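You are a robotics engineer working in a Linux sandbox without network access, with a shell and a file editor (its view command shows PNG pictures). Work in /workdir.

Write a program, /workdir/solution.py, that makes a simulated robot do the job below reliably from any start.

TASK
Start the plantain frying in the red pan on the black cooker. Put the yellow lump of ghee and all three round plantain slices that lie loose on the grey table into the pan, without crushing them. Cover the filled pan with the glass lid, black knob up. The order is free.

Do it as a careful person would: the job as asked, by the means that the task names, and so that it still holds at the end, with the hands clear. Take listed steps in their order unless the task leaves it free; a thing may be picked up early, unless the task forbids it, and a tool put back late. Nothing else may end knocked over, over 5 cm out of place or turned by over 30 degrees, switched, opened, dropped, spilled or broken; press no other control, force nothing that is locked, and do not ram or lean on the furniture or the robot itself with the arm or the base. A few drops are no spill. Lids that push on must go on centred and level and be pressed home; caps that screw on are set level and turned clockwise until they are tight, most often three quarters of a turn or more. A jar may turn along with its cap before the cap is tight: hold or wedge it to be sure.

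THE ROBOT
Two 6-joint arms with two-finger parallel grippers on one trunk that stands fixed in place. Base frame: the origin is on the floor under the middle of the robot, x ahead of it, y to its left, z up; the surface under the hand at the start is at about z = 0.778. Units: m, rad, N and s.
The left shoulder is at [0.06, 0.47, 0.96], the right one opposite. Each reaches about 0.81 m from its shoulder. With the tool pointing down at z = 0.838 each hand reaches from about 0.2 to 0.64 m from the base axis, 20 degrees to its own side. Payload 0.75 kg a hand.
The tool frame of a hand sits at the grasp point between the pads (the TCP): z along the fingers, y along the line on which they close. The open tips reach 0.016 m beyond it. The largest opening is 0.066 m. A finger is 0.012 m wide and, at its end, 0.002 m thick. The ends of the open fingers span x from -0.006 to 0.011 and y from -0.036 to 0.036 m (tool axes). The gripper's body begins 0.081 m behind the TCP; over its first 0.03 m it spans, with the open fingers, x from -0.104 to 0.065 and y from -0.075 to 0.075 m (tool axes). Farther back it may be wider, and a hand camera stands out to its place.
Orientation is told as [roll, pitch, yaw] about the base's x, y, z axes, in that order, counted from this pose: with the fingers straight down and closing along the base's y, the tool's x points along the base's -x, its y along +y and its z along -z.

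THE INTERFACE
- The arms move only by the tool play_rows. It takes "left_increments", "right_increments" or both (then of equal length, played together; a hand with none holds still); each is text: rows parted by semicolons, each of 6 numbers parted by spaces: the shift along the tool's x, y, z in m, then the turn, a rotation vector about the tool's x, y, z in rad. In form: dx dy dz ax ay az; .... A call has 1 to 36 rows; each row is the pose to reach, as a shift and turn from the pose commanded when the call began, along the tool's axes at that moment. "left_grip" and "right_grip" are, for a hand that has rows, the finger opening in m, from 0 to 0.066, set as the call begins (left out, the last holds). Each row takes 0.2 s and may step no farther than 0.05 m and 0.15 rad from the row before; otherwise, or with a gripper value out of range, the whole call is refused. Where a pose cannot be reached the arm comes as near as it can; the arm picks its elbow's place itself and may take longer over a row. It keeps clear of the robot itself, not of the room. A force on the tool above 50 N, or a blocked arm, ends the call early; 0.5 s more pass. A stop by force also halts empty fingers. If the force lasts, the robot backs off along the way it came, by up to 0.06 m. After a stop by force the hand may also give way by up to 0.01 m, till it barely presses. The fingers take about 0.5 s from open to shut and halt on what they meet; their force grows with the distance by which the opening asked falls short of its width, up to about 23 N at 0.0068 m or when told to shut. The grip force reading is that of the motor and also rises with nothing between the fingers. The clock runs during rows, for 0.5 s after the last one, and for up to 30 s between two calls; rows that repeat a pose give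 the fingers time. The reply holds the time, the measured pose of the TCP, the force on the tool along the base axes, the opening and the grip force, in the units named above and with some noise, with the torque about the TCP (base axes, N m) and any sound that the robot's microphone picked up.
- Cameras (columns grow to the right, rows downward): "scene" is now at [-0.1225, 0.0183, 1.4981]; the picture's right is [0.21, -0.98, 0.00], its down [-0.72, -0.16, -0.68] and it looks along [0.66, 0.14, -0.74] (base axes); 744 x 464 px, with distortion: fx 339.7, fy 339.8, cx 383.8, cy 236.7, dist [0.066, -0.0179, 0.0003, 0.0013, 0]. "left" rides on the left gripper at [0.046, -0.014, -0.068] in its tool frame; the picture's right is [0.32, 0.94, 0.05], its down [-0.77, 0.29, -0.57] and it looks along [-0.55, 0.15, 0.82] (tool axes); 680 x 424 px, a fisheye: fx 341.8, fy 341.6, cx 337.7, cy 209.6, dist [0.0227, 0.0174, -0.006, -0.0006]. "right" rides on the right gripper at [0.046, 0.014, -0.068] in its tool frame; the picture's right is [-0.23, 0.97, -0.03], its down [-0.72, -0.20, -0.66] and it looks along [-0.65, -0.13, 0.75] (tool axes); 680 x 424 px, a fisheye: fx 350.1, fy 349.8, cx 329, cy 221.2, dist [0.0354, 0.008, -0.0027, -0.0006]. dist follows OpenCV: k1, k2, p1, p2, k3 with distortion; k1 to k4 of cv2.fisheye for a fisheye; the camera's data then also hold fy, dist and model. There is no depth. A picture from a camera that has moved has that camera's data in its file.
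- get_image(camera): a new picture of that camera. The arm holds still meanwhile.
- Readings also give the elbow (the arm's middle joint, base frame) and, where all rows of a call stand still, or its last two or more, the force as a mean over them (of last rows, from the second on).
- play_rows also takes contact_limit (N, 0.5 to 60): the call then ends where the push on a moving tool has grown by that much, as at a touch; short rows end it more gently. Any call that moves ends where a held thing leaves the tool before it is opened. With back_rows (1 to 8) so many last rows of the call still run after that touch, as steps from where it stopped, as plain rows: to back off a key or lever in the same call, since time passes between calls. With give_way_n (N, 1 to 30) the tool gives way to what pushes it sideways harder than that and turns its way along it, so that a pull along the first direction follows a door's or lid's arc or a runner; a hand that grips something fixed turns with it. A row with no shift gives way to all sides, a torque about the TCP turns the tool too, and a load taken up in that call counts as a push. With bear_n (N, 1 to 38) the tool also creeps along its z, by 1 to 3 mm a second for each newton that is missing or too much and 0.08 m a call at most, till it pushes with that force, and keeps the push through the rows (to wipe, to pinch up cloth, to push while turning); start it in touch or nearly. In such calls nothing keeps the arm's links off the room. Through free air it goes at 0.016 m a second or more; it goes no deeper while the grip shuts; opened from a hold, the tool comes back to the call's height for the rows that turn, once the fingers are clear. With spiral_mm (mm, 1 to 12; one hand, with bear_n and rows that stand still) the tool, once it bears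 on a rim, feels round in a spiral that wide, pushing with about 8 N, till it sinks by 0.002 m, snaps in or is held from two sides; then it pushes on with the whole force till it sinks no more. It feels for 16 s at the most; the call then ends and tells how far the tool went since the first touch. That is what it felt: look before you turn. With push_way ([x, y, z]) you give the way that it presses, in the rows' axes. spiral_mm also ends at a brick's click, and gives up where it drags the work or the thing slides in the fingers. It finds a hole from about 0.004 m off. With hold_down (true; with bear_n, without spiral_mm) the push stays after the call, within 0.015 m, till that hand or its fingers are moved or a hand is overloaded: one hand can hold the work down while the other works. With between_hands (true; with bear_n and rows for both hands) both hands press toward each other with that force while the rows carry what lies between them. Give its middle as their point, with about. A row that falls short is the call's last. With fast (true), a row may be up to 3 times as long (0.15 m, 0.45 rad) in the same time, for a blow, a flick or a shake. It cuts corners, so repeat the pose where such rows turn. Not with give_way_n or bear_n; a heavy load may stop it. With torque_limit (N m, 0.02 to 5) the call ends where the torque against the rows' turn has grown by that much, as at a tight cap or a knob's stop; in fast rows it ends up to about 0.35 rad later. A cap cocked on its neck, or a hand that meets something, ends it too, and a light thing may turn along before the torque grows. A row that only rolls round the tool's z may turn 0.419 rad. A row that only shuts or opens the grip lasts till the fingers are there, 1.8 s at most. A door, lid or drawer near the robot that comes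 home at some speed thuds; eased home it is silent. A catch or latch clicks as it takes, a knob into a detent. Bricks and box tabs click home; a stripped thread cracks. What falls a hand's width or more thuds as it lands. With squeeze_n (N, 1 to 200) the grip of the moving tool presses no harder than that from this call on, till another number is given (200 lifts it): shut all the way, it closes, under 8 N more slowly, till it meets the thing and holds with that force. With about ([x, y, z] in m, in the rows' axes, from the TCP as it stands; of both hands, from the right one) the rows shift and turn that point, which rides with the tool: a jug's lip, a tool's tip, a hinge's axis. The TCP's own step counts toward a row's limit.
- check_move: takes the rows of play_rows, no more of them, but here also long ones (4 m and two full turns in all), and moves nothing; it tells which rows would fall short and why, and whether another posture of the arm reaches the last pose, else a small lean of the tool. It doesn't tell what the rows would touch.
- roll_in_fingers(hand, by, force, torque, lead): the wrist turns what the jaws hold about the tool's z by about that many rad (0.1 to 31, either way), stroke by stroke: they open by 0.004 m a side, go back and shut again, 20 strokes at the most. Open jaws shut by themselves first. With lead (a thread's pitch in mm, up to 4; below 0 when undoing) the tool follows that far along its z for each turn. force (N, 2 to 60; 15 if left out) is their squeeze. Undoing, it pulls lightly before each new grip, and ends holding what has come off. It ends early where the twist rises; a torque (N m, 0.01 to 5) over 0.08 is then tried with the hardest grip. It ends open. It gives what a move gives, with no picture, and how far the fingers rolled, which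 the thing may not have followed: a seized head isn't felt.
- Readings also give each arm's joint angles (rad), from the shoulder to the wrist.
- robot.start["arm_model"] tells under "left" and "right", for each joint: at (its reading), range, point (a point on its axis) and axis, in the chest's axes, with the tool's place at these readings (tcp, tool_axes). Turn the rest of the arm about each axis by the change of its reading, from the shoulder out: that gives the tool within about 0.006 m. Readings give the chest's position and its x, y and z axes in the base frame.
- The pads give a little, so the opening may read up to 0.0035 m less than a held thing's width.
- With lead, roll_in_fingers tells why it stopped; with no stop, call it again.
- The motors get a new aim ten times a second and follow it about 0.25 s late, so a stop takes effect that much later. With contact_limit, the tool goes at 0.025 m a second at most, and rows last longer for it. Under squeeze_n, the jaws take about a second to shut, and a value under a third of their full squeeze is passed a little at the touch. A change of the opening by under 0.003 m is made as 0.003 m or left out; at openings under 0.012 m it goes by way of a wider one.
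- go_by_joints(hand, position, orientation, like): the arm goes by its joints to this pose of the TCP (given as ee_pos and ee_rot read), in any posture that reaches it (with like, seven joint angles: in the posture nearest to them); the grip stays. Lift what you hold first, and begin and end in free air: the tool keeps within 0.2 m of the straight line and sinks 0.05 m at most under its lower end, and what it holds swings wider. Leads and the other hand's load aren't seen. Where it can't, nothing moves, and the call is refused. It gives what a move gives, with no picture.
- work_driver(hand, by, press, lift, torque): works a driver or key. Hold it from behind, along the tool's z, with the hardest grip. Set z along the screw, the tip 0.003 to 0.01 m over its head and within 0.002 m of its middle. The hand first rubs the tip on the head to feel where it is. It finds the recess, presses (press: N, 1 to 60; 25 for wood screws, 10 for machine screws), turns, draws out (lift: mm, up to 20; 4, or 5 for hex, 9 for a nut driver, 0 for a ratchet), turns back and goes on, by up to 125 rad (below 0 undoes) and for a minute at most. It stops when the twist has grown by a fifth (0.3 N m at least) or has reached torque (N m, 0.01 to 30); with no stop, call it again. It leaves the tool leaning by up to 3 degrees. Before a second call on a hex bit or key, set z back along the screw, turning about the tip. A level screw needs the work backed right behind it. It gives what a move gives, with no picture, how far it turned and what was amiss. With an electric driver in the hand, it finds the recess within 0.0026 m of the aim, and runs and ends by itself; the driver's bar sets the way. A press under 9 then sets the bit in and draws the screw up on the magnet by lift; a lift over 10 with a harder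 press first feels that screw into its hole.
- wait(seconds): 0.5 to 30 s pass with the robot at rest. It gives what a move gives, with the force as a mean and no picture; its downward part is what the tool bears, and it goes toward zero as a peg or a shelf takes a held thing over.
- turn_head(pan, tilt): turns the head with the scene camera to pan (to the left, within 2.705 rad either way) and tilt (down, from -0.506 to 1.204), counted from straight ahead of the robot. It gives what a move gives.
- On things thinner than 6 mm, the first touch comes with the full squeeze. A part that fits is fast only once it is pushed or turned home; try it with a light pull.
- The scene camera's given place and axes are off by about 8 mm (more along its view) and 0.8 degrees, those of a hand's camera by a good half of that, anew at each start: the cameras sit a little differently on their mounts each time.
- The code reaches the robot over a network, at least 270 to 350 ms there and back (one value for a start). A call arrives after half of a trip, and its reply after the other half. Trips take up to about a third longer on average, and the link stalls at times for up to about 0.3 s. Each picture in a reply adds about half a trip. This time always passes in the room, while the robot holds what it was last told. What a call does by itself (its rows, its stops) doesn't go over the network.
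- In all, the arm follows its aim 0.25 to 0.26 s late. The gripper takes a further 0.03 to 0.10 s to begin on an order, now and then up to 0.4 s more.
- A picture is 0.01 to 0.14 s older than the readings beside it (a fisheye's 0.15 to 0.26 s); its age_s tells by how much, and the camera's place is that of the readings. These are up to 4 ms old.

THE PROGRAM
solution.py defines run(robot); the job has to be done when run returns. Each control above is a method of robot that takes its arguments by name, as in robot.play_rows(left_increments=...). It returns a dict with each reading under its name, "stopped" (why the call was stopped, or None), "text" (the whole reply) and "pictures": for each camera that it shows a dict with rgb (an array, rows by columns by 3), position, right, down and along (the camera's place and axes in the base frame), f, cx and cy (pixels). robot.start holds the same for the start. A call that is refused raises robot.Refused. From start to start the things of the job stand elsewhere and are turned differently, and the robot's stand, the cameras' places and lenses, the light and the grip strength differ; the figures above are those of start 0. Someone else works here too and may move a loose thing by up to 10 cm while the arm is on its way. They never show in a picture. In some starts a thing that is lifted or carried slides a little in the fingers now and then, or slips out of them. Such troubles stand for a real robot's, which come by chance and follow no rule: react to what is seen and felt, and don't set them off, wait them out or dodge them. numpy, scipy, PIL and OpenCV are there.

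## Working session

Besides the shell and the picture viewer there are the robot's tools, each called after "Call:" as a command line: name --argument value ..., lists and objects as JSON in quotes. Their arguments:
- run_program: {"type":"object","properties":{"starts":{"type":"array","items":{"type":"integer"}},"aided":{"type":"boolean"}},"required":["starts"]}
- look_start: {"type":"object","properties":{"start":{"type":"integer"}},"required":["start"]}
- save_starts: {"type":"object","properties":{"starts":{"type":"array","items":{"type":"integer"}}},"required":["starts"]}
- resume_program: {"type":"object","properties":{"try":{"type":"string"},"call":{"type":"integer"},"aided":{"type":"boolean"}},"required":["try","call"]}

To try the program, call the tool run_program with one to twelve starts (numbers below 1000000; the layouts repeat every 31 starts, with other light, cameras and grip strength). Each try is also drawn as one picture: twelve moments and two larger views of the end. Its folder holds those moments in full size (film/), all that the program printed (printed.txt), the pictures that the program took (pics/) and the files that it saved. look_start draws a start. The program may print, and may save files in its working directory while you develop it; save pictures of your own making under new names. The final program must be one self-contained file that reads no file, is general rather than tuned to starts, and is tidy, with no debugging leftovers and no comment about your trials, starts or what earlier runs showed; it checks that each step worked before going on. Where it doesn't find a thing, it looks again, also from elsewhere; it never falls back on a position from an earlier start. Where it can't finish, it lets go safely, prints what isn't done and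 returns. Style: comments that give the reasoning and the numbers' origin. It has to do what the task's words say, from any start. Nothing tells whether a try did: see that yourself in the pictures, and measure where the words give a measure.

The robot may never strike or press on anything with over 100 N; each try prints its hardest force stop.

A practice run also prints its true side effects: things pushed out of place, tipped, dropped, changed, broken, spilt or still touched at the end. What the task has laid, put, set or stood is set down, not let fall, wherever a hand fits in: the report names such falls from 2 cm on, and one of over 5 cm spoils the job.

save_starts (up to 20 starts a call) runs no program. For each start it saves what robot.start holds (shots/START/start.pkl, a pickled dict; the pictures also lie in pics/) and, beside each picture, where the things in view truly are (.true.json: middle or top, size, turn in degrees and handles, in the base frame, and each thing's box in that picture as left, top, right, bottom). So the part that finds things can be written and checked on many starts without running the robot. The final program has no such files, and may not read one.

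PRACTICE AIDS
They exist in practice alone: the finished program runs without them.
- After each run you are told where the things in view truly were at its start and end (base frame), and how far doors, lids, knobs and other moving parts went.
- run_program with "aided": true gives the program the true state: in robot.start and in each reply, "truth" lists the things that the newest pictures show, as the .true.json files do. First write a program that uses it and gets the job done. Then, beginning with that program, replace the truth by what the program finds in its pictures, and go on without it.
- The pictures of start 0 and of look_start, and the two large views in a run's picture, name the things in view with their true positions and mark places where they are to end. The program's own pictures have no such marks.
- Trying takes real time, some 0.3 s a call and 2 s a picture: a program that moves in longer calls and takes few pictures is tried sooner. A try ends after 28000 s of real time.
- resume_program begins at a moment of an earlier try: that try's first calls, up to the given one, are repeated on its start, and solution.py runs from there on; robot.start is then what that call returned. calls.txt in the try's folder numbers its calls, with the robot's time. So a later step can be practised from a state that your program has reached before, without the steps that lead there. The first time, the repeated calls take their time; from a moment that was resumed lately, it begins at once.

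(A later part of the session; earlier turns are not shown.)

```bash
cd /workdir && cat src/30_map.py src/40_arm.py
```

```text
# ---------------------------------------------------------------- the map

class Touch:
    """The moment at which a hand's fingertips rest on the table; the map takes it like a view."""

    def __init__(self, hand, reading):
        self.camera = hand
        self.tool = self.told = read_pose(reading, hand)
        self.opening = reading[hand + "_gripper_width"]


class Map:
    """Least-squares estimate of the things' places and of the cameras' and arms' errors."""

    PIXEL = 0.003       # the angle of one pixel, taken as the error of a sighting

    def __init__(self, arms):
        self.arms = arms
        self.value, self.prior = {}, {}
        self.sightings = {}                 # view: [(kind, landmark, rays)]
        self.latest = {}                    # hand: its newest view in the map
        # A camera's error is a turn and a shift, of the sizes that the robot's data state.
        self.add("scene", np.zeros(6), [0.012] * 3 + [0.008, 0.008, 0.012])
        for hand in arms:
            self.add((hand, "mount"), np.zeros(6), [0.008] * 3 + [0.005] * 3)
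            # An arm's error is an offset of each joint, largest in the wrist, and a sag.
            self.add((hand, "arm"), np.zeros(9), [0.02] * 3 + [0.045] * 3 + [0.003, 0.003, 0.006])
        self.add("table", [TABLE_Z], [0.04])

    def add(self, name, value, spread):
        self.value[name] = np.array(value, float)
        self.prior[name] = np.array(value, float), np.array(spread, float)

    def landmark(self, place, height, height_spread, extra=0.0, extra_spread=1.0):
        """A new landmark: x, y, its height over the table and a radius or a direction."""
        name = len(self.value)
        self.add(name, [place[0], place[1], height, extra], [0.1, 0.1, height_spread, extra_spread])
        return name

    @property
    def table(self):
        return self.value["table"][0]

    def where(self, landmark):
        return self.value[landmark][:3] + self.table * UP

    def extra(self, landmark):
        return self.value[landmark][3]

    def arm_error(self, hand, twists, view=None):
        """Turn and shift from the read pose of the TCP to its true pose."""
        offsets = self.value[hand, "arm"]
        error = twists @ (offsets[:6] + self.value.get(view, 0.0))
        return turn(error[:3]), error[3:] + offsets[6:]

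    def place(self, view):
        """Put a view's camera where the map now holds it to have been."""
        origin, axes = view.told
        if view.camera == "scene":
            error = self.value["scene"]
            view.origin, view.axes = origin + axes @ error[3:], axes @ turn(error[:3])
            return
        position, tool = view.tool
        if not hasattr(view, "twists"):
            view.twists = self.arms[view.camera].twists(position, tool)
        twist, shift = self.arm_error(view.camera, view.twists, view)
        mount = self.value[view.camera, "mount"]
        view.true_tool = position + shift, twist @ tool
        view.origin = position + shift + twist @ (origin - position + tool @ mount[3:])
        view.axes = twist @ axes @ turn(mount[:3])

    def note(self, view, kind, landmark, rays):
        if view not in self.sightings and view.camera != "scene":
            # The joints' play makes each posture's error a little different.
            self.add(view, np.zeros(6), [0.0015] * 3 + [0.008, 0.006, 0.008])
            self.latest[view.camera] = view
        self.sightings.setdefault(view, []).append((kind, landmark, rays))

    def misfits(self, view):
        """For each sighting of a view, how far it is from the map, in standard errors."""
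        self.place(view)
        misfits = []
        for kind, landmark, rays in self.sightings[view]:
            if kind == "point":
                misfit = (view.rays_to(self.where(landmark)) - rays) / self.PIXEL
                misfit /= np.hypot(1, 0.001 / self.PIXEL    # a lump's middle is vague by 1 mm
                                   / np.linalg.norm(self.where(landmark) - view.origin))
            elif kind in ("tips", "touch"):
                position, tool = view.true_tool
                ends = np.array([finger_outline(side, view.opening)[:4] for side in (1, -1)])
                ends = position + ends @ tool.T
                misfit = ((view.rays_to(ends[:, 0]) - rays).ravel() / self.PIXEL if kind == "tips"
                          else np.array([ends[..., 2].min() - self.table]) / 0.0007)
            else:
                middle, extra = self.where(landmark), self.extra(landmark)
                places = view.on_level(rays, middle[2])
                if kind == "ring":
                    off = np.linalg.norm(places - middle, axis=1) - extra
                else:
                    off = (places - middle) @ heading(extra - (kind == "right edge") * np.pi / 2)
                # Neighbouring places on a curve err alike; ten of them count as one.
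                misfit = off / np.linalg.norm(places - view.origin, axis=1) / self.PIXEL / 10 ** 0.5
            misfits.append(misfit)
        return misfits

    def solve(self, tolerances=(20, 6, 3)):
        """Gauss-Newton steps that give less and less weight to sightings that don't fit."""
        ends = np.cumsum([len(value) for value in self.value.values()])
        slots = {name: np.arange(end - len(value), end)
                 for (name, value), end in zip(self.value.items(), ends)}
        mean, spread = (np.concatenate([prior[i] for prior in self.prior.values()]) for i in (0, 1))
        for tolerance in tolerances:
            normal = np.diag(spread ** -2.0)
            gradient = (np.concatenate(list(self.value.values())) - mean) / spread ** 2
            for view, sightings in self.sightings.items():
                names = ["scene"] if view.camera == "scene" else [
                    (view.camera, "arm"), (view.camera, "mount"), view]
                names += dict.fromkeys(["table"] + [s[1] for s in sightings if s[1] is not None])
                misfits = self.misfits(view)
                weight = np.concatenate([np.full(len(m), 1 / (1 + m @ m / tolerance ** 2))
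                                         for m in misfits])
                misfit, slopes = np.concatenate(misfits), []
                for name in names:
                    for i in range(len(self.value[name])):
                        self.value[name][i] += 1e-5
                        slopes.append((np.concatenate(self.misfits(view)) - misfit) / 1e-5)
                        self.value[name][i] -= 1e-5
                slopes, used = np.array(slopes), np.concatenate([slots[name] for name in names])
                normal[np.ix_(used, used)] += slopes * weight @ slopes.T
                gradient[used] += slopes * weight @ misfit
            step = np.linalg.solve(normal, gradient)
            for name, slot in slots.items():
                self.value[name] -= step[slot]
        for view in self.sightings:
            self.place(view)


# ---------------------------------------------------------------- the arms

class Arm:
    """One arm's geometry and moves. Targets are true places of the point between the fingertips.

    The shoulder's friction makes a rising hand trail its command by up to 4 cm, a sinking one
    by a few millimetres. So every exact place is approached from above, and lifts are generous.
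    """

    def __init__(self, job, hand):
        self.job, self.hand = job, hand
        start = job.reading
        model = start["arm_model"][hand]
        shoulder, elbow, wrist = (np.array(model["point"][i]) for i in (1, 3, 5))
        self.shoulder = shoulder + start["chest position"]
        self.upper, self.fore = np.linalg.norm(elbow - shoulder), np.linalg.norm(wrist - elbow)
        self.wrist = np.array(model["tool_axes"]) @ (wrist - model["tcp"])
        self.least_rise = (np.arcsin((elbow - shoulder)[2] / self.upper)
                           - (model["range"][1][1] - model["at"][1]))
        self.command = read_pose(start, hand)
        self.frictions = []                     # the bearing after each move of a sinking shoulder
        camera, (position, axes) = start["pictures"][hand], self.command
        self.lens = (camera["position"] - position) @ axes
        self.camera_body = self.lens - 0.01 * np.array(camera["along"]) @ axes

    # Geometry; position and axes are the TCP's and may be stacks of them.

    def azimuth(self, place):
        return np.arctan2(place[1] - self.shoulder[1], place[0] - self.shoulder[0])

    def posture(self, position, axes):
        """Elbow, wrist, and by how much the wrist could go farther out."""
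        wrist = position + axes @ self.wrist
        span = wrist - self.shoulder
        out, length = unit(span * [1, 1, 0]), np.linalg.norm(span, axis=-1, keepdims=True)
        slope = np.arcsin(span[..., 2:] / length)

        def elbow_at(rise):
            return self.shoulder + self.upper * (np.cos(rise) * out + np.sin(rise) * UP)

        cosine = (self.upper ** 2 + length ** 2 - self.fore ** 2) / (2 * self.upper * length)
        # Reach ends at the shoulder's stop, or with the elbow 0.24 rad short of straight.
        farthest = elbow_at(np.maximum(self.least_rise, slope + 0.12))
        return (elbow_at(slope + np.arccos(np.clip(cosine, -1, 1))), wrist,
                self.fore - np.linalg.norm(wrist - farthest, axis=-1))

    def reaches(self, position, axes, spare=0.001):
        """In reach, and with the wrist bent down: a straight one can't turn the hand sideways."""
        elbow, wrist, left = self.posture(position, axes)
        under = unit(np.cross(np.cross(UP, wrist - self.shoulder), wrist - elbow))
        return (left > spare) & ((under * axes[..., 2]).sum(-1) > 0.2)

    def bend(self, position, axes):
        """The elbow's angle. Under about 1 rad, the hand bobs by millimetres at every order."""
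        length = np.linalg.norm(position + axes @ self.wrist - self.shoulder, axis=-1)
        return 2 * np.arccos(np.minimum(length / (self.upper + self.fore), 1))

    def twists(self, position, axes):
        """Turn and shift of the TCP for one radian of each joint, as columns."""
        elbow, wrist, _ = self.posture(position, axes)
        side, forearm = unit(np.cross(UP, wrist - self.shoulder)), unit(wrist - elbow)
        lines = [(UP, self.shoulder), (side, self.shoulder), (side, elbow), (forearm, wrist),
                 (unit(np.cross(forearm, axes[:, 2])), wrist), (axes[:, 2], wrist)]
        return np.array([[*axis, *np.cross(axis, position - point)] for axis, point in lines]).T

    def body(self, opening):
        """The hand's outline as balls (x, y, z, radius) in tool axes."""
        points = [*finger_outline(1, opening), *finger_outline(-1, opening)]
        points += itertools.product((-0.021, 0.021), np.linspace(-0.075, 0.075, 11),
                                    (-0.07, -0.094))                                    # rail
        points += itertools.product((-0.104, -0.06), (-0.022, 0.022), (-0.085, -0.12))  # bracket
        balls = [(*point, 0.0) for point in points] + [(*self.camera_body, 0.013)]
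        return np.array(balls + [(-0.008, 0.0, z, 0.03) for z in (-0.12, -0.16, -0.2)])

    # Readings.

    def error(self, position, axes):
        world = self.job.map
        return world.arm_error(self.hand, self.twists(position, axes), world.latest.get(self.hand))

    def wrist_error(self):
        position, axes = read_pose(self.job.reading, self.hand)
        twist, shift = self.error(position, axes)
        return shift + (twist - np.eye(3)) @ axes @ self.wrist

    def pose(self):
        """True place of the point between the fingertips, and the tool's true axes."""
        position, axes = read_pose(self.job.reading, self.hand)
        twist, shift = self.error(position, axes)
        return position + shift + twist @ axes @ TIP, twist @ axes

    @property
    def tip(self):
        return self.pose()[0]

    @property
    def opening(self):
        return self.job.reading[self.hand + "_gripper_width"]

    @property
    def bearing(self):
        """The moment in N m that holds the shoulder up besides its motor: friction and touch.
        Unlike the force reading itself, it is free of the elbow's friction."""
        position, axes = read_pose(self.job.reading, self.hand)
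        lever = position + axes @ self.wrist - self.shoulder
        return np.cross(lever, self.job.reading[self.hand + "_force"]) @ unit(np.cross(lever, UP))

    def touches(self):
        """Friction at rest is a quarter more than in motion; 0.9 N m is three times the noise."""
        return self.bearing > 1.25 * np.percentile(self.frictions or [2.5], 75) + 0.9

    # Moves.

    def call(self, rows, **options):
        text = ";".join(" ".join(f"{number:.5f}" for number in row) for row in rows)
        before = self.job.reading[self.hand + "_joint angles"][1]
        self.job.reading = self.job.robot.play_rows(**{self.hand + "_increments": text}, **options)
        position, axes = read_pose(self.job.reading, self.hand)
        trace('%.1f'%self.job.reading['clock'],self.hand[0],len(rows),'cmd',self.command[0],'err',np.round(1000*(position-self.command[0]),1),np.round(np.degrees(turn_vector(axes@self.command[1].T)),1),'b %.1f'%self.bearing,'w',self.opening,self.job.reading[self.hand+'_grasp_force'],'q',self.job.reading[self.hand+'_joint angles'],self.job.reading['stopped']) #dbg
        astray = (np.linalg.norm(position - self.command[0]) > 0.08
                  or np.linalg.norm(turn_vector(axes.T @ self.command[1])) > 0.22)
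        if self.job.reading["stopped"] or astray:
            self.command = position, axes       # the next rows count from where it halted
            raise Trouble(f"the {self.hand} arm halted: {self.job.reading['stopped'] or 'short'}")
        if self.job.reading[self.hand + "_joint angles"][1] > before + 0.012:
            self.frictions.append(self.bearing)

    def play(self, position, axes, pace):
        """Go straight to a commanded pose of the TCP, easing in and out; pace 1 is the fastest."""
        while True:
            start, frame = self.command
            whole = np.concatenate([(position - start) @ frame, turn_vector(frame.T @ axes)])
            # Easing makes the longest row pi / 2 times the mean; rows allow 0.05 m and 0.15 rad.
            rows = max(np.linalg.norm(whole[:3]) / 0.03, np.linalg.norm(whole[3:]) / 0.09) / pace
            share = min(1.0, 35 / max(rows, 1))
            whole *= share
            self.command = start + frame @ whole[:3], frame @ turn(whole[3:])
            ease = 0.5 - 0.5 * np.cos(np.linspace(0, np.pi, int(rows * share) + 2)[1:])
            self.call(ease[:, None] * whole)
            if share == 1.0:
                return

    def resync(self):
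        """Rows count from the last command, which drifts where one falls short; this sets it anew."""
        position, axes = self.command
        self.job.reading = self.job.robot.go_by_joints(
            hand=self.hand, position=position.tolist(),
            orientation=Rotation.from_matrix(axes @ DOWN).as_euler("xyz").tolist(),
            like=[float(angle) for angle in self.job.reading[self.hand + "_joint angles"]])

    def move(self, tip, axes, pace=1.0):
        """Bring the fingertips to a place; where it is too far, the hand leans out more."""
        side = unit(np.cross(tip - self.shoulder, UP))
        for lean in np.arange(0.0, 1.0, 0.01):
            true_axes = turn(lean * side) @ axes
            position = tip - true_axes @ TIP
            twist, shift = self.error(position, true_axes)
            if self.reaches(position - shift, twist.T @ true_axes):
                return self.play(position - shift, twist.T @ true_axes, pace)
        raise Trouble(f"{np.round(tip, 2)} is out of the {self.hand} arm's reach")

    def nudge(self, shift, pace=0.5):
        """Shift the fingertips a little by waist, shoulder and wrist. The elbow stays, since
        a nearly straight arm would turn each of its millimetres into several in height."""
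        position, axes = self.command
        goal = position + axes @ TIP + shift
        for _ in range(4):
            tip, wrist = position + axes @ TIP, position + axes @ self.wrist
            side = unit(np.cross(UP, wrist - self.shoulder))
            lines = [(side, wrist), (side, self.shoulder), (UP, self.shoulder)]
            effect = np.column_stack([np.cross(axis, tip - point) for axis, point in lines])
            for (axis, point), angle in zip(lines, np.linalg.solve(effect, goal - tip)):
                swing = turn(axis * angle)
                position, axes = point + swing @ (position - point), swing @ axes
        self.play(position, axes, pace)

    def swing_up(self, height, pace=0.5):
        """Raise the command by the shoulder alone, which always stays within reach."""
        position, axes = self.command
        side = unit(np.cross(position + axes @ self.wrist - self.shoulder, UP))
        swing = turn(side * height / apart(position, self.shoulder))
        self.play(self.shoulder + swing @ (position - self.shoulder), swing @ axes, pace)

    def descend(self, goal, beyond=0.0):
        """Sink onto a place in ever shorter steps, each making good the sideways error, and on
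        by up to beyond. Ends at a touch, and tells whether there was one."""
        for _ in range(25):
            gap = goal - self.tip
            if gap[2] > beyond - 0.0015:
                return False
            # The arm gives about 1 mm for each newton, so a last step of 3 mm touches lightly.
            sideways = np.clip(flat(gap), -0.012, 0.012) * (gap[2] < -0.003)
            self.nudge(sideways + min(0.6 * gap[2], -0.003) * UP)
            if self.touches():
                return True
        raise Trouble(f"the {self.hand} hand doesn't come down")

    def grip(self, opening, squeeze):
        self.call(np.zeros((1, 6)), squeeze_n=squeeze,
                  **{self.hand + "_grip": float(np.clip(opening, 0, OPEN))})
```

```bash
cd /workdir && cat src/45_kitchen.py
```

```text
# ---------------------------------------------------------------- what is where

class Food:
    """A piece of food outside the pan."""

    def __init__(self, landmark, blob):
        self.landmark, self.support = landmark, blob.support
        self.shape = blob                   # the sighting from most nearly above
        self.yellows = []                   # its colour in each picture of the hand's camera
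        self.grasp = self.seat = None       # the tool's axes as it was taken; its place in them


class Kitchen(Map):
    """The map, with the things of the job as its landmarks."""

    # The pan's cross-section, as shares of its radius and depth: floor, wall, rim and handle.
    PAN_PROFILE = np.array([(0.0, 0.06), (0.62, 0.06), (0.85, 0.3), (1.0, 1.0), (1.25, 1.42),
                            (1.39, 1.42)])

    def __init__(self, arms):
        super().__init__(arms)
        self.pan = self.cooker = self.knob = None       # the cooker's is its far right corner
        self.food = []
        self.filling = []                   # places of the food in the pan, from its centre

    def level(self, support):
        top = self.where(self.cooker)[2]
        return {"table": self.table, "cooker": top, "pan": top + 0.004}[support]

    @property
    def safe_height(self):
        """4 cm over the pan's handles, even for a hand that trails its command by 4 cm."""
        return self.table + COOKER_HEIGHT + PAN_DEPTH * self.PAN_PROFILE[-1, 1] + 0.08

    def beside_cooker(self, points):
        """Horizontal distance from the cooker, whose corners are rounded by 15 mm."""
        yaw = self.extra(self.cooker)
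        local = (points - self.where(self.cooker)) @ np.column_stack([-heading(yaw),
                                                                      heading(yaw + np.pi / 2)])
        beyond = np.maximum(abs(local - COOKER_SIZE / 2) - COOKER_SIZE / 2 + 0.015, 0)
        return np.maximum(np.linalg.norm(beyond, axis=-1) - 0.015, 0)

    def surface(self, view, ray):
        """What a piece of food on this ray lies on, and that surface's level."""
        rim = self.where(self.pan)
        if apart(view.on_level(ray, rim[2]), rim) < self.extra(self.pan):
            support = "pan"
        elif self.beside_cooker(view.on_level(ray, self.level("cooker"))) == 0:
            support = "cooker"
        else:
            support = "table"
        return support, self.level(support)

    def clearance(self, points, but=None):
        """Distance of points from cooker, pan and food, each taken as solid down to the table,
        so that a hand which is clear stays clear on its way straight up."""
        def distance(sideways, top):
            return np.hypot(np.maximum(sideways, 0), np.maximum(points[..., 2] - top, 0))

        def radius(centre):
            return np.linalg.norm((points - centre)[..., :2], axis=-1)

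        rim, top = self.where(self.pan), self.level("cooker")
        least, out = distance(self.beside_cooker(points), top), radius(rim)
        for share in np.linspace(*self.PAN_PROFILE[[1, -1], 0], 15)[1:]:
            height = top + (rim[2] - top) * np.interp(share, *self.PAN_PROFILE.T)
            least = np.minimum(least, distance(abs(out - share * self.extra(self.pan)), height))
        lumps = [self.where(food.landmark) for food in self.food if food is not but]
        for lump in lumps + [rim + offset for offset in self.filling]:
            least = np.minimum(least, distance(radius(lump) - FOOD_RADIUS, lump[2] + FOOD_MIDDLE))
        return least

    # Sightings.

    def note_fingertips(self, views):
        """The open fingers' tips, seen by the hand's own camera, show how that camera sits."""
        tips = find_fingertips(views)
        if len(tips) == 2:
            self.note(views[0], "tips", None, views[0].rays([tips[1], tips[-1]]))
            self.solve((200, 20, 6))
        print('tips',tips,self.value[views[0].camera,"mount"]*1000) #dbg
        return len(tips) == 2

    def rim_in(self, view, span):
        """Places on the pan's rim, sought within span of where it was; None if it isn't seen."""
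        if self.pan is None:
            guess, radius = np.array([0.47, 0.0, self.table + COOKER_HEIGHT + PAN_DEPTH]), PAN_RADIUS
        else:
            guess, radius = self.where(self.pan), self.extra(self.pan)
        ring = search_ring(view, guess, radius * np.linspace(0.9, 1.1, 11), span)
        places = trace_ring(view, *ring, 0.01)
        print('  rim',view.camera,len(places),*( [fit_circle(places)[0]-guess,'%.4f'%fit_circle(places)[1]] if len(places)>5 else [])) #dbg
        return places if len(places) > 0.3 * len(ANGLES) else None

    def note_pan(self, view, doubt):
        """Enter the rim. If it is farther off than the camera can err, the pan has been moved."""
        places = self.rim_in(view, 0.25 if self.pan is None else 0.13)
        if places is None:
            return False
        centre = fit_circle(places)[0]
        if self.pan is None:
            self.pan = self.landmark(centre, COOKER_HEIGHT + PAN_DEPTH, 0.004, PAN_RADIUS, 0.004)
        elif apart(centre, self.where(self.pan)) > doubt:
            print('  PAN MOVED') #dbg
            height, radius = self.value[self.pan][2:]
            self.pan = self.landmark(centre, height, 0.001, radius, 0.001)
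        self.note(view, "ring", self.pan, view.rays_to(places))
        return True

    def find_cooker(self, view):
        """Trace the right and the far edge of the black top that the pan stands on."""
        middle = flat(self.where(self.pan)) + (self.table + COOKER_HEIGHT) * UP
        ahead, left = heading(0.0), heading(np.pi / 2)
        right = trace_edge(view, middle - 0.16 * (ahead + left), ahead, -left, 0.32, 0.12, 0.35)
        if len(right) < 20:
            return False
        yaw = np.arctan(np.polyfit(right[:, 0], right[:, 1], 1)[0])
        ahead, left = heading(yaw), heading(yaw + np.pi / 2)
        start = middle + 0.16 * ahead + (right.mean(axis=0) - middle) @ left * left
        far = trace_edge(view, start, left, ahead, COOKER_SIZE[1], 0.1, 0.04)
        if len(far) < 10:
            return False
        corner = start + (far.mean(axis=0) - start) @ ahead * ahead
        self.cooker = self.landmark(corner, COOKER_HEIGHT, 0.002, yaw, 0.1)
        return True

    def note_cooker(self, view, doubt):
        corner, yaw = self.where(self.cooker), self.extra(self.cooker)
        ahead, left = heading(yaw), heading(yaw + np.pi / 2)
        for kind, along, outward, length in (("far edge", left, ahead, COOKER_SIZE[1]),
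                                             ("right edge", -ahead, -left, COOKER_SIZE[0])):
            # From outside, the cooker's side shows, and the outline is its foot instead.
            if (view.origin - corner) @ outward < -0.01:
                places = trace_edge(view, corner, along, outward, length, doubt + 0.01, 0.15)
                if len(places) >= 10:
                    self.note(view, kind, self.cooker, view.rays_to(places))

    def note_food(self, view, doubt, discover=True):
        """Enter the loose food that a view shows whole; gives the blob of each piece seen."""
        blobs = [blob for blob in find_food(view, self.surface)
                 if blob.whole and blob.support != "pan"]
        seen = {}
        if blobs and self.food:
            places = np.array([self.where(food.landmark) for food in self.food])
            gaps = (np.array([blob.centre for blob in blobs]) - places[:, None]) * [1, 1, 0]
            # The camera's error shifts all pieces alike, by no more than doubt.
            shifts = [np.zeros(3)] + [gap for gap in gaps.reshape(-1, 3) if gap @ gap < doubt ** 2]
            shift = min(shifts, key=lambda s: 0.2 * np.linalg.norm(s) + np.minimum(
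                np.linalg.norm(gaps - s, axis=2).min(axis=1), 0.015).sum())
            for food, misses in zip(self.food, np.linalg.norm(gaps - shift, axis=2)):
                if misses.min() < 0.012 and blobs[misses.argmin()] not in seen.values():
                    seen[food] = blobs[misses.argmin()]
            print('  food shift',shift*1000,'matched',len(seen),'of',len(self.food)) #dbg
        for blob in blobs:
            if discover and blob.is_lump() and blob not in seen.values():
                landmark = self.landmark(blob.centre, blob.centre[2] - self.table, 0.002)
                self.food.append(Food(landmark, blob))
                seen[self.food[-1]] = blob
                print('  new food',view.camera,blob.support,blob.centre,'%.0f/%.0f y%.2f'%(blob.short*1e3,blob.long*1e3,blob.yellow)) #dbg
        for food, blob in seen.items():
            self.note(view, "point", food.landmark, blob.ray)
            if view.camera != "scene":
                if not food.yellows or blob.steepness > food.shape.steepness:
                    food.shape = blob
                food.yellows.append(blob.yellow)
        return seen

    def note_filling(self, view):
        """Count the pieces in the pan as discs that fit into its yellow; foam is too fine."""
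        rim, step = self.where(self.pan), 0.001
        grid = level_grid(flat(rim) + (self.level("pan") + FOOD_MIDDLE) * UP, 0.11, step)
        yellow = view.sample(yellowness(view), grid) > 0.085
        yellow &= np.linalg.norm((grid - rim)[..., :2], axis=2) < 0.105
        self.filling = []
        while True:
            depth = ndimage.distance_transform_edt(yellow) * step
            if depth.max() < 0.4 * FOOD_RADIUS:
                print('  filling',np.array(self.filling)[...,:2].round(3).tolist()) #dbg
                return
            middle = grid.reshape(-1, 3)[depth.argmax()]
            self.filling.append(middle - rim)
            yellow &= np.linalg.norm(grid - middle, axis=2) > 1.2 * FOOD_RADIUS

    def note_knob(self, view, guess, doubt):
        """Enter the lid's knob; if it is farther off than the camera can err, it has been moved."""
        knobs = find_knobs(view, self.table + KNOB_HEIGHT)
        print('  knobs',view.camera,[(k-guess).round(4) for k in knobs]) #dbg
        knob = min(knobs, key=lambda knob: apart(knob, guess), default=None)
        if knob is None or apart(knob, guess) > 0.2:
            return False
        if self.knob is None or apart(knob, self.where(self.knob)) > doubt:
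            self.knob = self.landmark(knob, KNOB_HEIGHT, 0.003)
        self.note(view, "point", self.knob, view.rays_to(knob))
        self.solve()
        return True
```

```bash
cd /workdir && cat src/50_job.py; cat dev/wrap.py dev/build.sh dev/tr.sh
```

```text
# ---------------------------------------------------------------- the job

class Job:
    BACK = 0.06         # the last look is taken from this far back along the fingers
    OVER = 0.04         # the last approach comes straight down from this height

    def __init__(self, robot):
        self.robot, self.reading = robot, robot.start
        self.left, self.right = Arm(self, "left"), Arm(self, "right")
        self.map = Kitchen({"left": self.left, "right": self.right})
        self.backdrops = {hand: [self.view_of(hand, robot.start)] for hand in ("left", "right")}
        self.ghee_yellow = 0.55             # deeper yellow is ghee; set anew once all are seen
        self.held = None                    # the food in the right hand
        self.ghee_laid = self.covered = False

    # Looking.

    def view_of(self, camera, reply):
        view = View(camera, reply["pictures"][camera], self.reading)
        self.map.place(view)
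        return view

    def look(self, camera):
        view = self.view_of(camera, self.robot.get_image(camera=camera))
        if camera in self.backdrops and view.opening > OPEN - 0.002:
            self.backdrops[camera].append(view)
            if len(self.backdrops[camera]) > 2 and self.map.note_fingertips(self.backdrops[camera]):
                del self.backdrops[camera]
                self.map.place(view)
        if camera != "scene":
            view.mask_fingers()
        return view

    def look_at(self, arm, target, distance, swing=0.0, lean=0.0):
        """Picture a target just clear of the fingertips, with the hand at a safe height."""
        sight = unit(np.array([-0.36, 0.0, 1.0]))
        for more in np.arange(0.0, 1.2, 0.03):
            axes = attitude(arm.azimuth(target) + swing, lean + more)
            for farther in np.arange(0.0, 0.3, 0.01):
                tip = target - axes @ (arm.lens + (distance + farther) * sight - TIP)
                if tip[2] > self.map.safe_height - 0.03:
                    break
            if arm.reaches(tip - axes @ TIP, axes, 0.015):
                self.travel(arm, tip, axes)
                return self.look(arm.hand)
        raise Trouble(f"the {arm.hand} hand can't be pointed at {np.round(target, 2)}")

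    # Moving about.

    def rise(self, arm, pace=1.0):
        """Straight up to the safe height; the first part by the shoulder, at any reach."""
        if arm.tip[2] < self.map.table + 0.05:
            arm.swing_up(0.09, min(pace, 0.5))
        tip, axes = arm.pose()
        if tip[2] < self.map.safe_height - 0.045:
            arm.move(flat(tip) + self.map.safe_height * UP, axes, pace)

    def travel(self, arm, tip, axes, pace=1.0):
        """Up, across over everything, and down."""
        self.rise(arm, pace)
        if tip[2] < self.map.safe_height:
            arm.move(flat(tip) + self.map.safe_height * UP, axes, pace)
        arm.move(tip, axes, pace)

    def park(self, arm):
        """High in front of its own shoulder, where the hand hides nothing from the head."""
        self.rise(arm)
        arm.move(arm.shoulder * [1, 0.94, 1] + [0.25, 0, 0.24], attitude(0.0, 0.1))
        arm.resync()

    def easiest(self, arm, tips, axes, costs, opening, floor, but=None):
        """Index of the pose that best trades its cost against room round the hand."""
        positions = tips - axes @ TIP
        usable = np.flatnonzero(arm.reaches(positions - arm.wrist_error(), axes, 0.003))
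        if not len(usable):
            raise Trouble(f"{np.round(tips[0], 2)} is out of the {arm.hand} arm's reach")
        costs = costs + 1.2 * np.maximum(1.05 - arm.bend(positions, axes), 0)
        balls = arm.body(opening)
        best, least, room = None, np.inf, 0.0
        for batch in np.array_split(usable[costs[usable].argsort()], len(usable) // 400 + 1):
            if costs[batch[0]] > least:
                break
            points = positions[batch, None] + balls[:, :3] @ axes[batch].transpose(0, 2, 1)
            # The fingers go right down and are placed exactly, so they need little room.
            fingers = balls[:, 2] > -0.04
            rooms = np.minimum(self.map.clearance(points, but) * (1 + fingers),
                               points[..., 2] - floor + fingers) - balls[:, 3]
            rooms = rooms.min(axis=1)
            totals = costs[batch] + 4 * np.maximum(1 - rooms / 0.02, 0) ** 2
            if totals.min() < least:
                best, least, room = batch[totals.argmin()], totals.min(), rooms[totals.argmin()]
        print('  easiest cost %.2f room %.4f'%(least,room)) #dbg
        if room <= 0:
            raise Trouble(f"the hand has no room at {np.round(tips[best], 2)}")
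        return best

    # The survey.

    def survey_cooker(self):
        for arm in (self.left, self.right):
            self.park(arm)
            self.look(arm.hand)
        for pan, tilt in ((0.0, 0.8), (-0.25, 0.7), (0.25, 0.9)):
            self.reading = self.robot.turn_head(pan=pan, tilt=tilt)
            view = self.look("scene")
            if self.map.note_pan(view, 0.03) and self.map.find_cooker(view):
                break
        else:
            view = self.look_at(self.right, np.array([0.47, 0.0, self.map.table]), 0.4)
            if not (self.map.note_pan(view, 0.05) and self.map.find_cooker(view)):
                raise Trouble("the pan and the cooker were not found")
        self.map.note_cooker(view, 0.01)
        self.map.solve()

    def look_into_pan(self):
        world = self.map
        self.right.grip(OPEN, 200)
        view = self.look_at(self.right, world.where(world.pan) - 0.02 * UP, 0.27)
        world.note_pan(view, 0.05)
        world.solve()
        world.place(view)
        world.note_cooker(view, 0.015)
        world.solve()
        world.note_filling(view)

    def survey_food(self):
        """Map the food that is not in the pan; a piece counts once the hand has seen it twice."""
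        world, arm = self.map, self.right
        self.park(arm)
        world.food = []
        view = self.look("scene")
        world.note_pan(view, 0.006)
        world.note_food(view, 0.0)
        world.solve()
        self.look_into_pan()
        wanted = PIECES - len(world.filling)
        # What the head doesn't see lies behind the cooker or the pan, so the hand looks there.
        corner = flat(world.where(world.cooker)) + world.table * UP
        places = [corner + [x, y, 0] for x, y in ((0.07, 0.02), (0.07, 0.16), (-0.1, -0.03))]
        tried, found = [], []
        while len(found) < wanted and places:
            target = places.pop(0)
            for swing, lean in ((0.0, 0.0), (0.8, 0.3)):
                view = self.look_at(arm, target, 0.3, swing, lean)
                world.note_food(view, 0.04)
                world.solve()
                world.place(view)
                world.note_cooker(view, 0.01)
                world.solve()
            near = [food for food in world.food
                    if apart(world.where(food.landmark), arm.shoulder) < 0.9]
            found = [food for food in near if len(food.yellows) > 1]
            for food in [food for food in near if food not in found + tried][:len(tried) < 4]:
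                tried.append(food)
                places.insert(0, world.where(food.landmark))
        world.food = sorted(found, key=lambda food: apart(world.where(food.landmark), corner))[:wanted]
        if len(world.food) == PIECES:
            self.ghee_yellow = np.mean(sorted(np.median(food.yellows) for food in world.food)[-2:])
        report(self,'survey') #dbg

    # The food.

    def is_ghee(self, food):
        return np.median(food.yellows) > self.ghee_yellow

    def plan_grasp(self, food):
        """Tool axes, the fingertips' offset from the point under the food, and by how much
        they stay short of its middle."""
        arm, centre = self.right, self.map.where(food.landmark)
        floor = self.map.level(food.support)
        swing, lean, roll, short, aside = (grid.ravel() for grid in np.meshgrid(
            np.arange(-0.9, 1.3, 0.06), np.arange(0.0, 0.92, 0.035), np.arange(-2, 3) * 0.07,
            np.arange(0.0, 0.021, 0.004), (-0.005, 0.0, 0.005)))
        axes = attitude(arm.azimuth(centre) + swing, lean, roll)
        across = unit(axes[:, :, 1] * [1, 1, 0])
        widths = np.ptp(across @ food.shape.outline[::3].T, axis=1)
        # The lower corner of the lower finger is to rest on the surface. Leaning fingers
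        # cross the food's middle height behind their tips, so these go that much ahead.
        height = TIP_HALF_WIDTH * abs(axes[:, 2, 0]) + OPEN / 2 * abs(axes[:, 2, 1])
        ahead = 0.008 * np.sin(lean) - short
        offsets = (ahead[:, None] * np.cross(across, UP) + aside[:, None] * across
                   + height[:, None] * UP)
        spare = (OPEN - widths) / 2 - abs(aside)
        costs = (lean + 0.7 * abs(swing) + 0.5 * abs(roll) + 8 * abs(axes[:, 2, 1])
                 + short / 0.008 + abs(aside) / 0.015 + 3 * np.maximum(1 - spare / 0.011, 0) ** 2)
        best = self.easiest(arm, flat(centre) + floor * UP + offsets, axes, costs, OPEN, floor, food)
        print('  plan swing %.2f lean %.2f roll %.2f short %.3f aside %.3f width %.3f'%(swing[best],lean[best],roll[best],short[best],aside[best],widths[best])) #dbg
        return axes[best], offsets[best], short[best]

    def sees_held(self):
        """Whether the hand's camera sees yellow where the food sits in the hand."""
        view = self.look("right")
        position, axes = view.true_tool
        spots = position + (self.held.seat + level_grid(np.zeros(3), 0.012, 0.003)) @ axes.T
        seen = view.sees(spots)
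        share = (view.sample(yellowness(view), spots)[seen] > 0.085).sum() / max(seen.sum(), 1)
        print('  holds: share %.2f opening %.4f'%(share,self.right.opening)) #dbg
        return share > 0.3

    def grasp(self, food, axes, offset):
        world, arm = self.map, self.right

        def goal():
            return flat(world.where(food.landmark)) + world.level(food.support) * UP + offset

        arm.grip(OPEN, 200)
        self.travel(arm, goal() - self.BACK * axes[:, 2], axes)
        view = self.look("right")
        blob = world.note_food(view, 0.0, discover=False).get(food)
        if blob is None:
            raise Trouble("a piece of food is no longer where it was")
        world.solve()
        report(self,'hover') #dbg
        # Measured square to the line of sight, the piece's thickness doesn't add to its width.
        sight, rays = world.where(food.landmark) - view.origin, blob.outline - view.origin
        width = np.ptp(rays @ axes[:, 1] / (rays @ sight)) * (sight @ sight)
        print('  width %.4f ghee %s'%(width,self.is_ghee(food))) #dbg

        arm.move(goal() + self.OVER * UP, axes, 0.5)
        if food.support == "cooker":            # nothing may press on the cooker's keys
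            arm.descend(goal() + 0.004 * UP)
        elif arm.descend(goal(), 0.015):
            print('  touch at',arm.tip-goal(),'b %.1f'%arm.bearing) #dbg
            if (arm.tip - goal())[2] > 0.014:
                raise Trouble("something stops the hand above the food")
            world.note(Touch("right", self.reading), "touch", None, None)
            world.solve()
        self.look('right') #dbg
        # It takes a firmer grip to slide the tips over the table than the food may get, so the
        # opening stops them. The ghee yields even to 1 N and is only nipped by 5 mm; a slice
        # is firm enough to be held by force.
        if self.is_ghee(food):
            arm.grip(width - 0.005, 6.0)
        else:
            arm.grip(width + 0.001, 6.0)
            arm.grip(width - 0.010, 1.8)
        tip, food.grasp = arm.pose()
        food.seat = TIP + (world.where(food.landmark) - tip) @ food.grasp * [1, 0, 1]
        print('  gripped',arm.tip-goal(),'opening',arm.opening,'seat',food.seat); self.look('right') #dbg
        arm.swing_up(0.045, 0.15)               # slowly, till the tips are off the table

    def pick(self, food):
        world, arm = self.map, self.right
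        axes, offset, short = self.plan_grasp(food)
        self.grasp(food, axes, offset)
        arm.swing_up(0.03)
        self.held = food
        world.food.remove(food)
        if not self.sees_held():
            self.held = None
            raise Trouble("the fingers missed a piece of food")

    def plan_laying(self):
        """A free spot in the pan where the hand can keep the piece nearly level."""
        world, arm = self.map, self.right
        middle = flat(world.where(world.pan)) + world.level("pan") * UP
        spots = np.concatenate([circle(middle, [0.022, 0.044])[::10].reshape(-1, 3), [middle]])
        index, swing, lean = (grid.ravel() for grid in np.meshgrid(
            np.arange(len(spots)), np.arange(-0.6, 0.7, 0.2), np.arange(0.0, 0.92, 0.05)))
        axes, spots = attitude(arm.azimuth(middle) + swing, lean), spots[index]
        tilt = np.arccos(np.minimum((axes @ self.held.grasp[2])[:, 2], 1))
        # Its lower edge stays 4 mm over the floor, so that it is never pressed on it.
        tips = spots + (FOOD_MIDDLE + 0.004 + FOOD_RADIUS * np.sin(tilt))[:, None] * UP
        tips += axes @ (TIP - self.held.seat)
        tips[:, 2] = np.maximum(tips[:, 2], middle[2] + 0.006)
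        # Spots on the near side are used first: later the hand would have to pass over them.
        costs = (2 * tilt + 0.5 * abs(swing) + 6 * (spots - middle) @ heading(arm.azimuth(middle))
                 - 20 * np.linalg.norm(spots - middle, axis=1))
        for offset in world.filling:
            gaps = np.linalg.norm((spots - middle - offset)[:, :2], axis=1)
            costs += 30 * np.maximum(1 - gaps / (2 * FOOD_RADIUS + 0.016), 0) ** 2
        best = self.easiest(arm, tips, axes, costs, arm.opening + 0.016, middle[2])
        print('  lay at',spots[best]-middle,'swing %.2f lean %.2f tilt %.2f'%(swing[best],lean[best],tilt[best])) #dbg
        return tips[best], axes[best], spots[best] + FOOD_MIDDLE * UP - world.where(world.pan)

    def lay(self):
        world, arm = self.map, self.right
        self.rise(arm, 0.6)
        pan = None
        while pan != world.pan:                 # once more if the pan was moved meanwhile
            pan = world.pan
            tip, axes, spot = self.plan_laying()
            arm.move(flat(tip) + (world.safe_height - 0.02) * UP, axes, 0.6)
            world.note_pan(self.look("scene"), 0.006)
            world.solve()
        if not self.sees_held():
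            self.held = None
            raise Trouble("a piece of food slipped out of the fingers")
        arm.move(tip + self.OVER * UP, axes, 0.6)
        arm.descend(tip)
        print('  release at',arm.tip-tip,'b %.1f'%arm.bearing); self.look('right') #dbg
        arm.grip(arm.opening + 0.016, 200)
        self.rise(arm)
        if self.sees_held():
            raise Trouble("a piece of food sticks to the fingers")
        world.filling.append(spot)
        self.ghee_laid |= self.is_ghee(self.held)
        self.held = None

    def fill_pan(self):
        world = self.map

        def order(food):
            # The hand's camera passes low over the places of nearer pieces, so those go first.
            # The ghee goes last: as it melts, foam and steam hide what is in the pan.
            return self.is_ghee(food), apart(world.where(food.landmark), self.right.shoulder)

        for _ in range(6):
            try:
                if self.held:
                    self.lay()
                self.survey_food()
                if not world.food:
                    return
                while world.food:
                    self.pick(min(world.food, key=order))
                    self.lay()
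                self.look_into_pan()
                if len(world.filling) >= PIECES:
                    return
            except Trouble as trouble:
                print(f"Looking again: {trouble}.")

    # The lid.

    def survey_lid(self):
        world, arm = self.map, self.left
        scene = self.look("scene")
        world.note_pan(scene, 0.006)
        view = self.look_at(arm, world.where(world.pan), 0.27)      # ties this arm to the pan
        world.note_pan(view, 0.05)
        world.solve()
        z = world.table + KNOB_HEIGHT
        hints = sorted(find_knobs(scene, z), key=lambda knob: apart(knob, arm.shoulder))
        hints = [hint for hint in hints if apart(hint, arm.shoulder) < 0.75]
        world.knob = None
        for hint in hints + [np.array([0.45, y, z]) for y in (0.3, 0.5)]:
            if world.note_knob(self.look_at(arm, hint, 0.25), hint, 0.0):
                world.note_knob(scene, world.where(world.knob), 0.05)
                return
        raise Trouble("the lid was not found")

    def plan_lid(self):
        """Tool axes at the knob and over the pan; both have one lean, to keep the lid level."""
        world, arm = self.map, self.left
        knob, seat = world.where(world.knob), world.where(world.pan) + KNOB_HEIGHT * UP
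        leans = np.arange(0.0, 0.75, 0.03)
        over = attitude(arm.azimuth(seat), leans)
        best = self.easiest(arm, seat + over @ TIP, over, leans, KNOB_WIDTH, world.table)
        swings = np.arange(-1.6, 1.7, 0.1)
        axes = attitude(arm.azimuth(knob) + swings, leans[best])
        # The wrist keeps to the table's side of the knob, away from the wall on the left.
        outside = np.maximum((knob + axes @ arm.wrist)[:, 1] - max(knob[1], arm.shoulder[1]), 0)
        costs = abs(swings) + 30 * outside + 9 * ~arm.reaches(knob, attitude(
            arm.azimuth(knob) + swings, leans[best] + 0.15))
        i = self.easiest(arm, knob + axes @ TIP, axes, costs, OPEN, world.table)
        print('  lid lean %.2f swing %.2f'%(leans[best],swings[i])) #dbg
        return axes[i], over[best]

    def cover(self):
        world, arm = self.map, self.left
        self.survey_lid()
        report(self,'lid') #dbg
        axes, over = self.plan_lid()
        knob = world.knob
        self.travel(arm, world.where(knob) - self.BACK * axes[:, 2], axes)
        if not world.note_knob(self.look("left"), world.where(knob), 0.02) or world.knob != knob:
            raise Trouble("the lid is no longer where it was")
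        report(self,'lid hover') #dbg
        goal = world.where(knob) + axes @ (TIP - [0.002, 0, 0.003])
        arm.move(goal + self.OVER * UP, axes, 0.5)
        if arm.descend(goal) and (arm.tip - goal)[2] > 0.008:
            raise Trouble("something stops the hand above the knob")
        print('  at knob',arm.tip-goal);self.look('left') #dbg
        arm.grip(0.0, 200)
        tip, grasp = arm.pose()
        seat = (world.where(knob) - tip) @ grasp * [1, 0, 1]
        print('  gripped knob',arm.tip-goal,arm.opening,seat);self.look('left') #dbg
        if not 0.7 < arm.opening / KNOB_WIDTH < 1.3:
            raise Trouble("the fingers missed the knob")
        high = (world.safe_height + KNOB_HEIGHT - 0.02) * UP
        arm.move(flat(tip) + high, axes, 0.5)
        self.look('left') #dbg
        arm.move(flat(world.where(world.pan)) + high, over, 0.5)
        self.look('left');self.look('scene') #dbg
        goal = world.where(world.pan) + KNOB_HEIGHT * UP - over @ seat
        arm.move(goal + 0.06 * UP, over, 0.5)
        print('  lid tilt',arm.pose()[1]@grasp[2],'gap',arm.tip-goal);self.look('left');self.look('scene');lidtruth() #dbg
        arm.descend(goal + 0.01 * UP)
        print('  lid tilt',arm.pose()[1]@grasp[2],'gap',arm.tip-goal);self.look('left');self.look('scene');lidtruth() #dbg
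        arm.descend(goal, 0.025)
        print('  lid tilt',arm.pose()[1]@grasp[2],'gap',arm.tip-goal);self.look('left');self.look('scene');lidtruth() #dbg
        arm.grip(OPEN, 200)
        arm.move(arm.tip + 0.1 * UP, over, 0.5)
        self.park(arm)
        self.look('scene');lidtruth() #dbg

    def do(self):
        self.survey_cooker()
        self.fill_pan()
        self.park(self.right)
        self.cover()


def run(robot):
    Job(robot).do()

# ---- development wrapper
import builtins,pickle,traceback
np.set_printoptions(precision=4,suppress=True,linewidth=220)
_F=open('trace.txt','w');_LOG=[];_T={};_N=[0]
def trace(*a): builtins.print('      .',*a,file=_F,flush=True)
def print(*a):
    builtins.print(*a,file=_F,flush=True)
    if isinstance(a[0],str) and a[0][:1].isupper(): builtins.print(*a)
class _Robot:
    def __init__(s,r): s.r=r;s.start=r.start;s.Refused=r.Refused;_LOG.append(('start',{},r.start));s.tr(r.start)
    def tr(s,r):
        for t in r.get('truth') or []:
            k=t['name']
            if k=='plantain slice':
                near=[q for q in _T if q.startswith(k) and apart(_T[q]['centre'],t['centre'])<.02];k=near[0] if near else k+str(len(_T))
            _T[k]=t
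    def __getattr__(s,n):
        def f(**k):
            r=getattr(s.r,n)(**k);_LOG.append((n,k,r));s.tr(r)
            if n=='get_image':_N[0]+=1;builtins.print('  [pic %d call %d %s]'%(_N[0],len(_LOG)-1,k['camera']),file=_F,flush=True)
            return r
        return f
def report(job,tag):
    K=job.map;o=[]
    if 'induction cooker' in _T:
        ck=_T['induction cooker'];z0=ck['foot_top_z'][0];yaw=np.radians(ck['yaw']);cor=np.array(ck['centre'])+.155*heading(yaw)+.1915*heading(yaw-np.pi/2)+[0,0,.03]
        r=lambda v:np.round(1000*np.array(v),1)
        o+=['table',r(K.table-z0),'corner',r(K.where(K.cooker)-cor),'pan',r(K.where(K.pan)-[*_T['red kadai pan']['centre'][:2],z0+.125])]
        F=np.array([t['centre'] for k,t in _T.items() if k.startswith('plantain s') or k=='ghee lump'])
        for f in K.food:
            p=K.where(f.landmark);o+=[r(p-F[np.linalg.norm(F-p,axis=1).argmin()])]
        if K.knob is not None and 'glass pan lid' in _T: o+=['knob',r(K.where(K.knob)-_T['glass pan lid']['handles'][0])]
    print('  report',tag,*o)
def lidtruth():
    if 'glass pan lid' in _T:
        l,p=_T['glass pan lid'],_T['red kadai pan'];print('  lidtruth',np.array(l['centre'])-p['centre'],'tilt',l['tilt'],'foot',round(l['foot_top_z'][0]-p['foot_top_z'][0],4))
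_run=run
def run(robot):
    try: _run(_Robot(robot))
    except Exception: print('Crash',traceback.format_exc())
    finally: pickle.dump(_LOG,open('log.pkl','wb'))
#!/bin/bash
cd /workdir
if [ "$1" = dev ]; then cat src/*.py dev/wrap.py $2 > solution.py; else cat src/*.py | grep -v '#dbg$' > solution.py; fi
python -m py_compile solution.py && wc -l solution.py
#!/bin/bash
# brief trace
for d in "$@"; do echo "== $d"; grep -v '^      \.' $d/trace.txt | grep -v '\[pic\|food shift\|  rim \|new food\|^tips' | sed 's/  */ /g' | cut -c1-200; done
```

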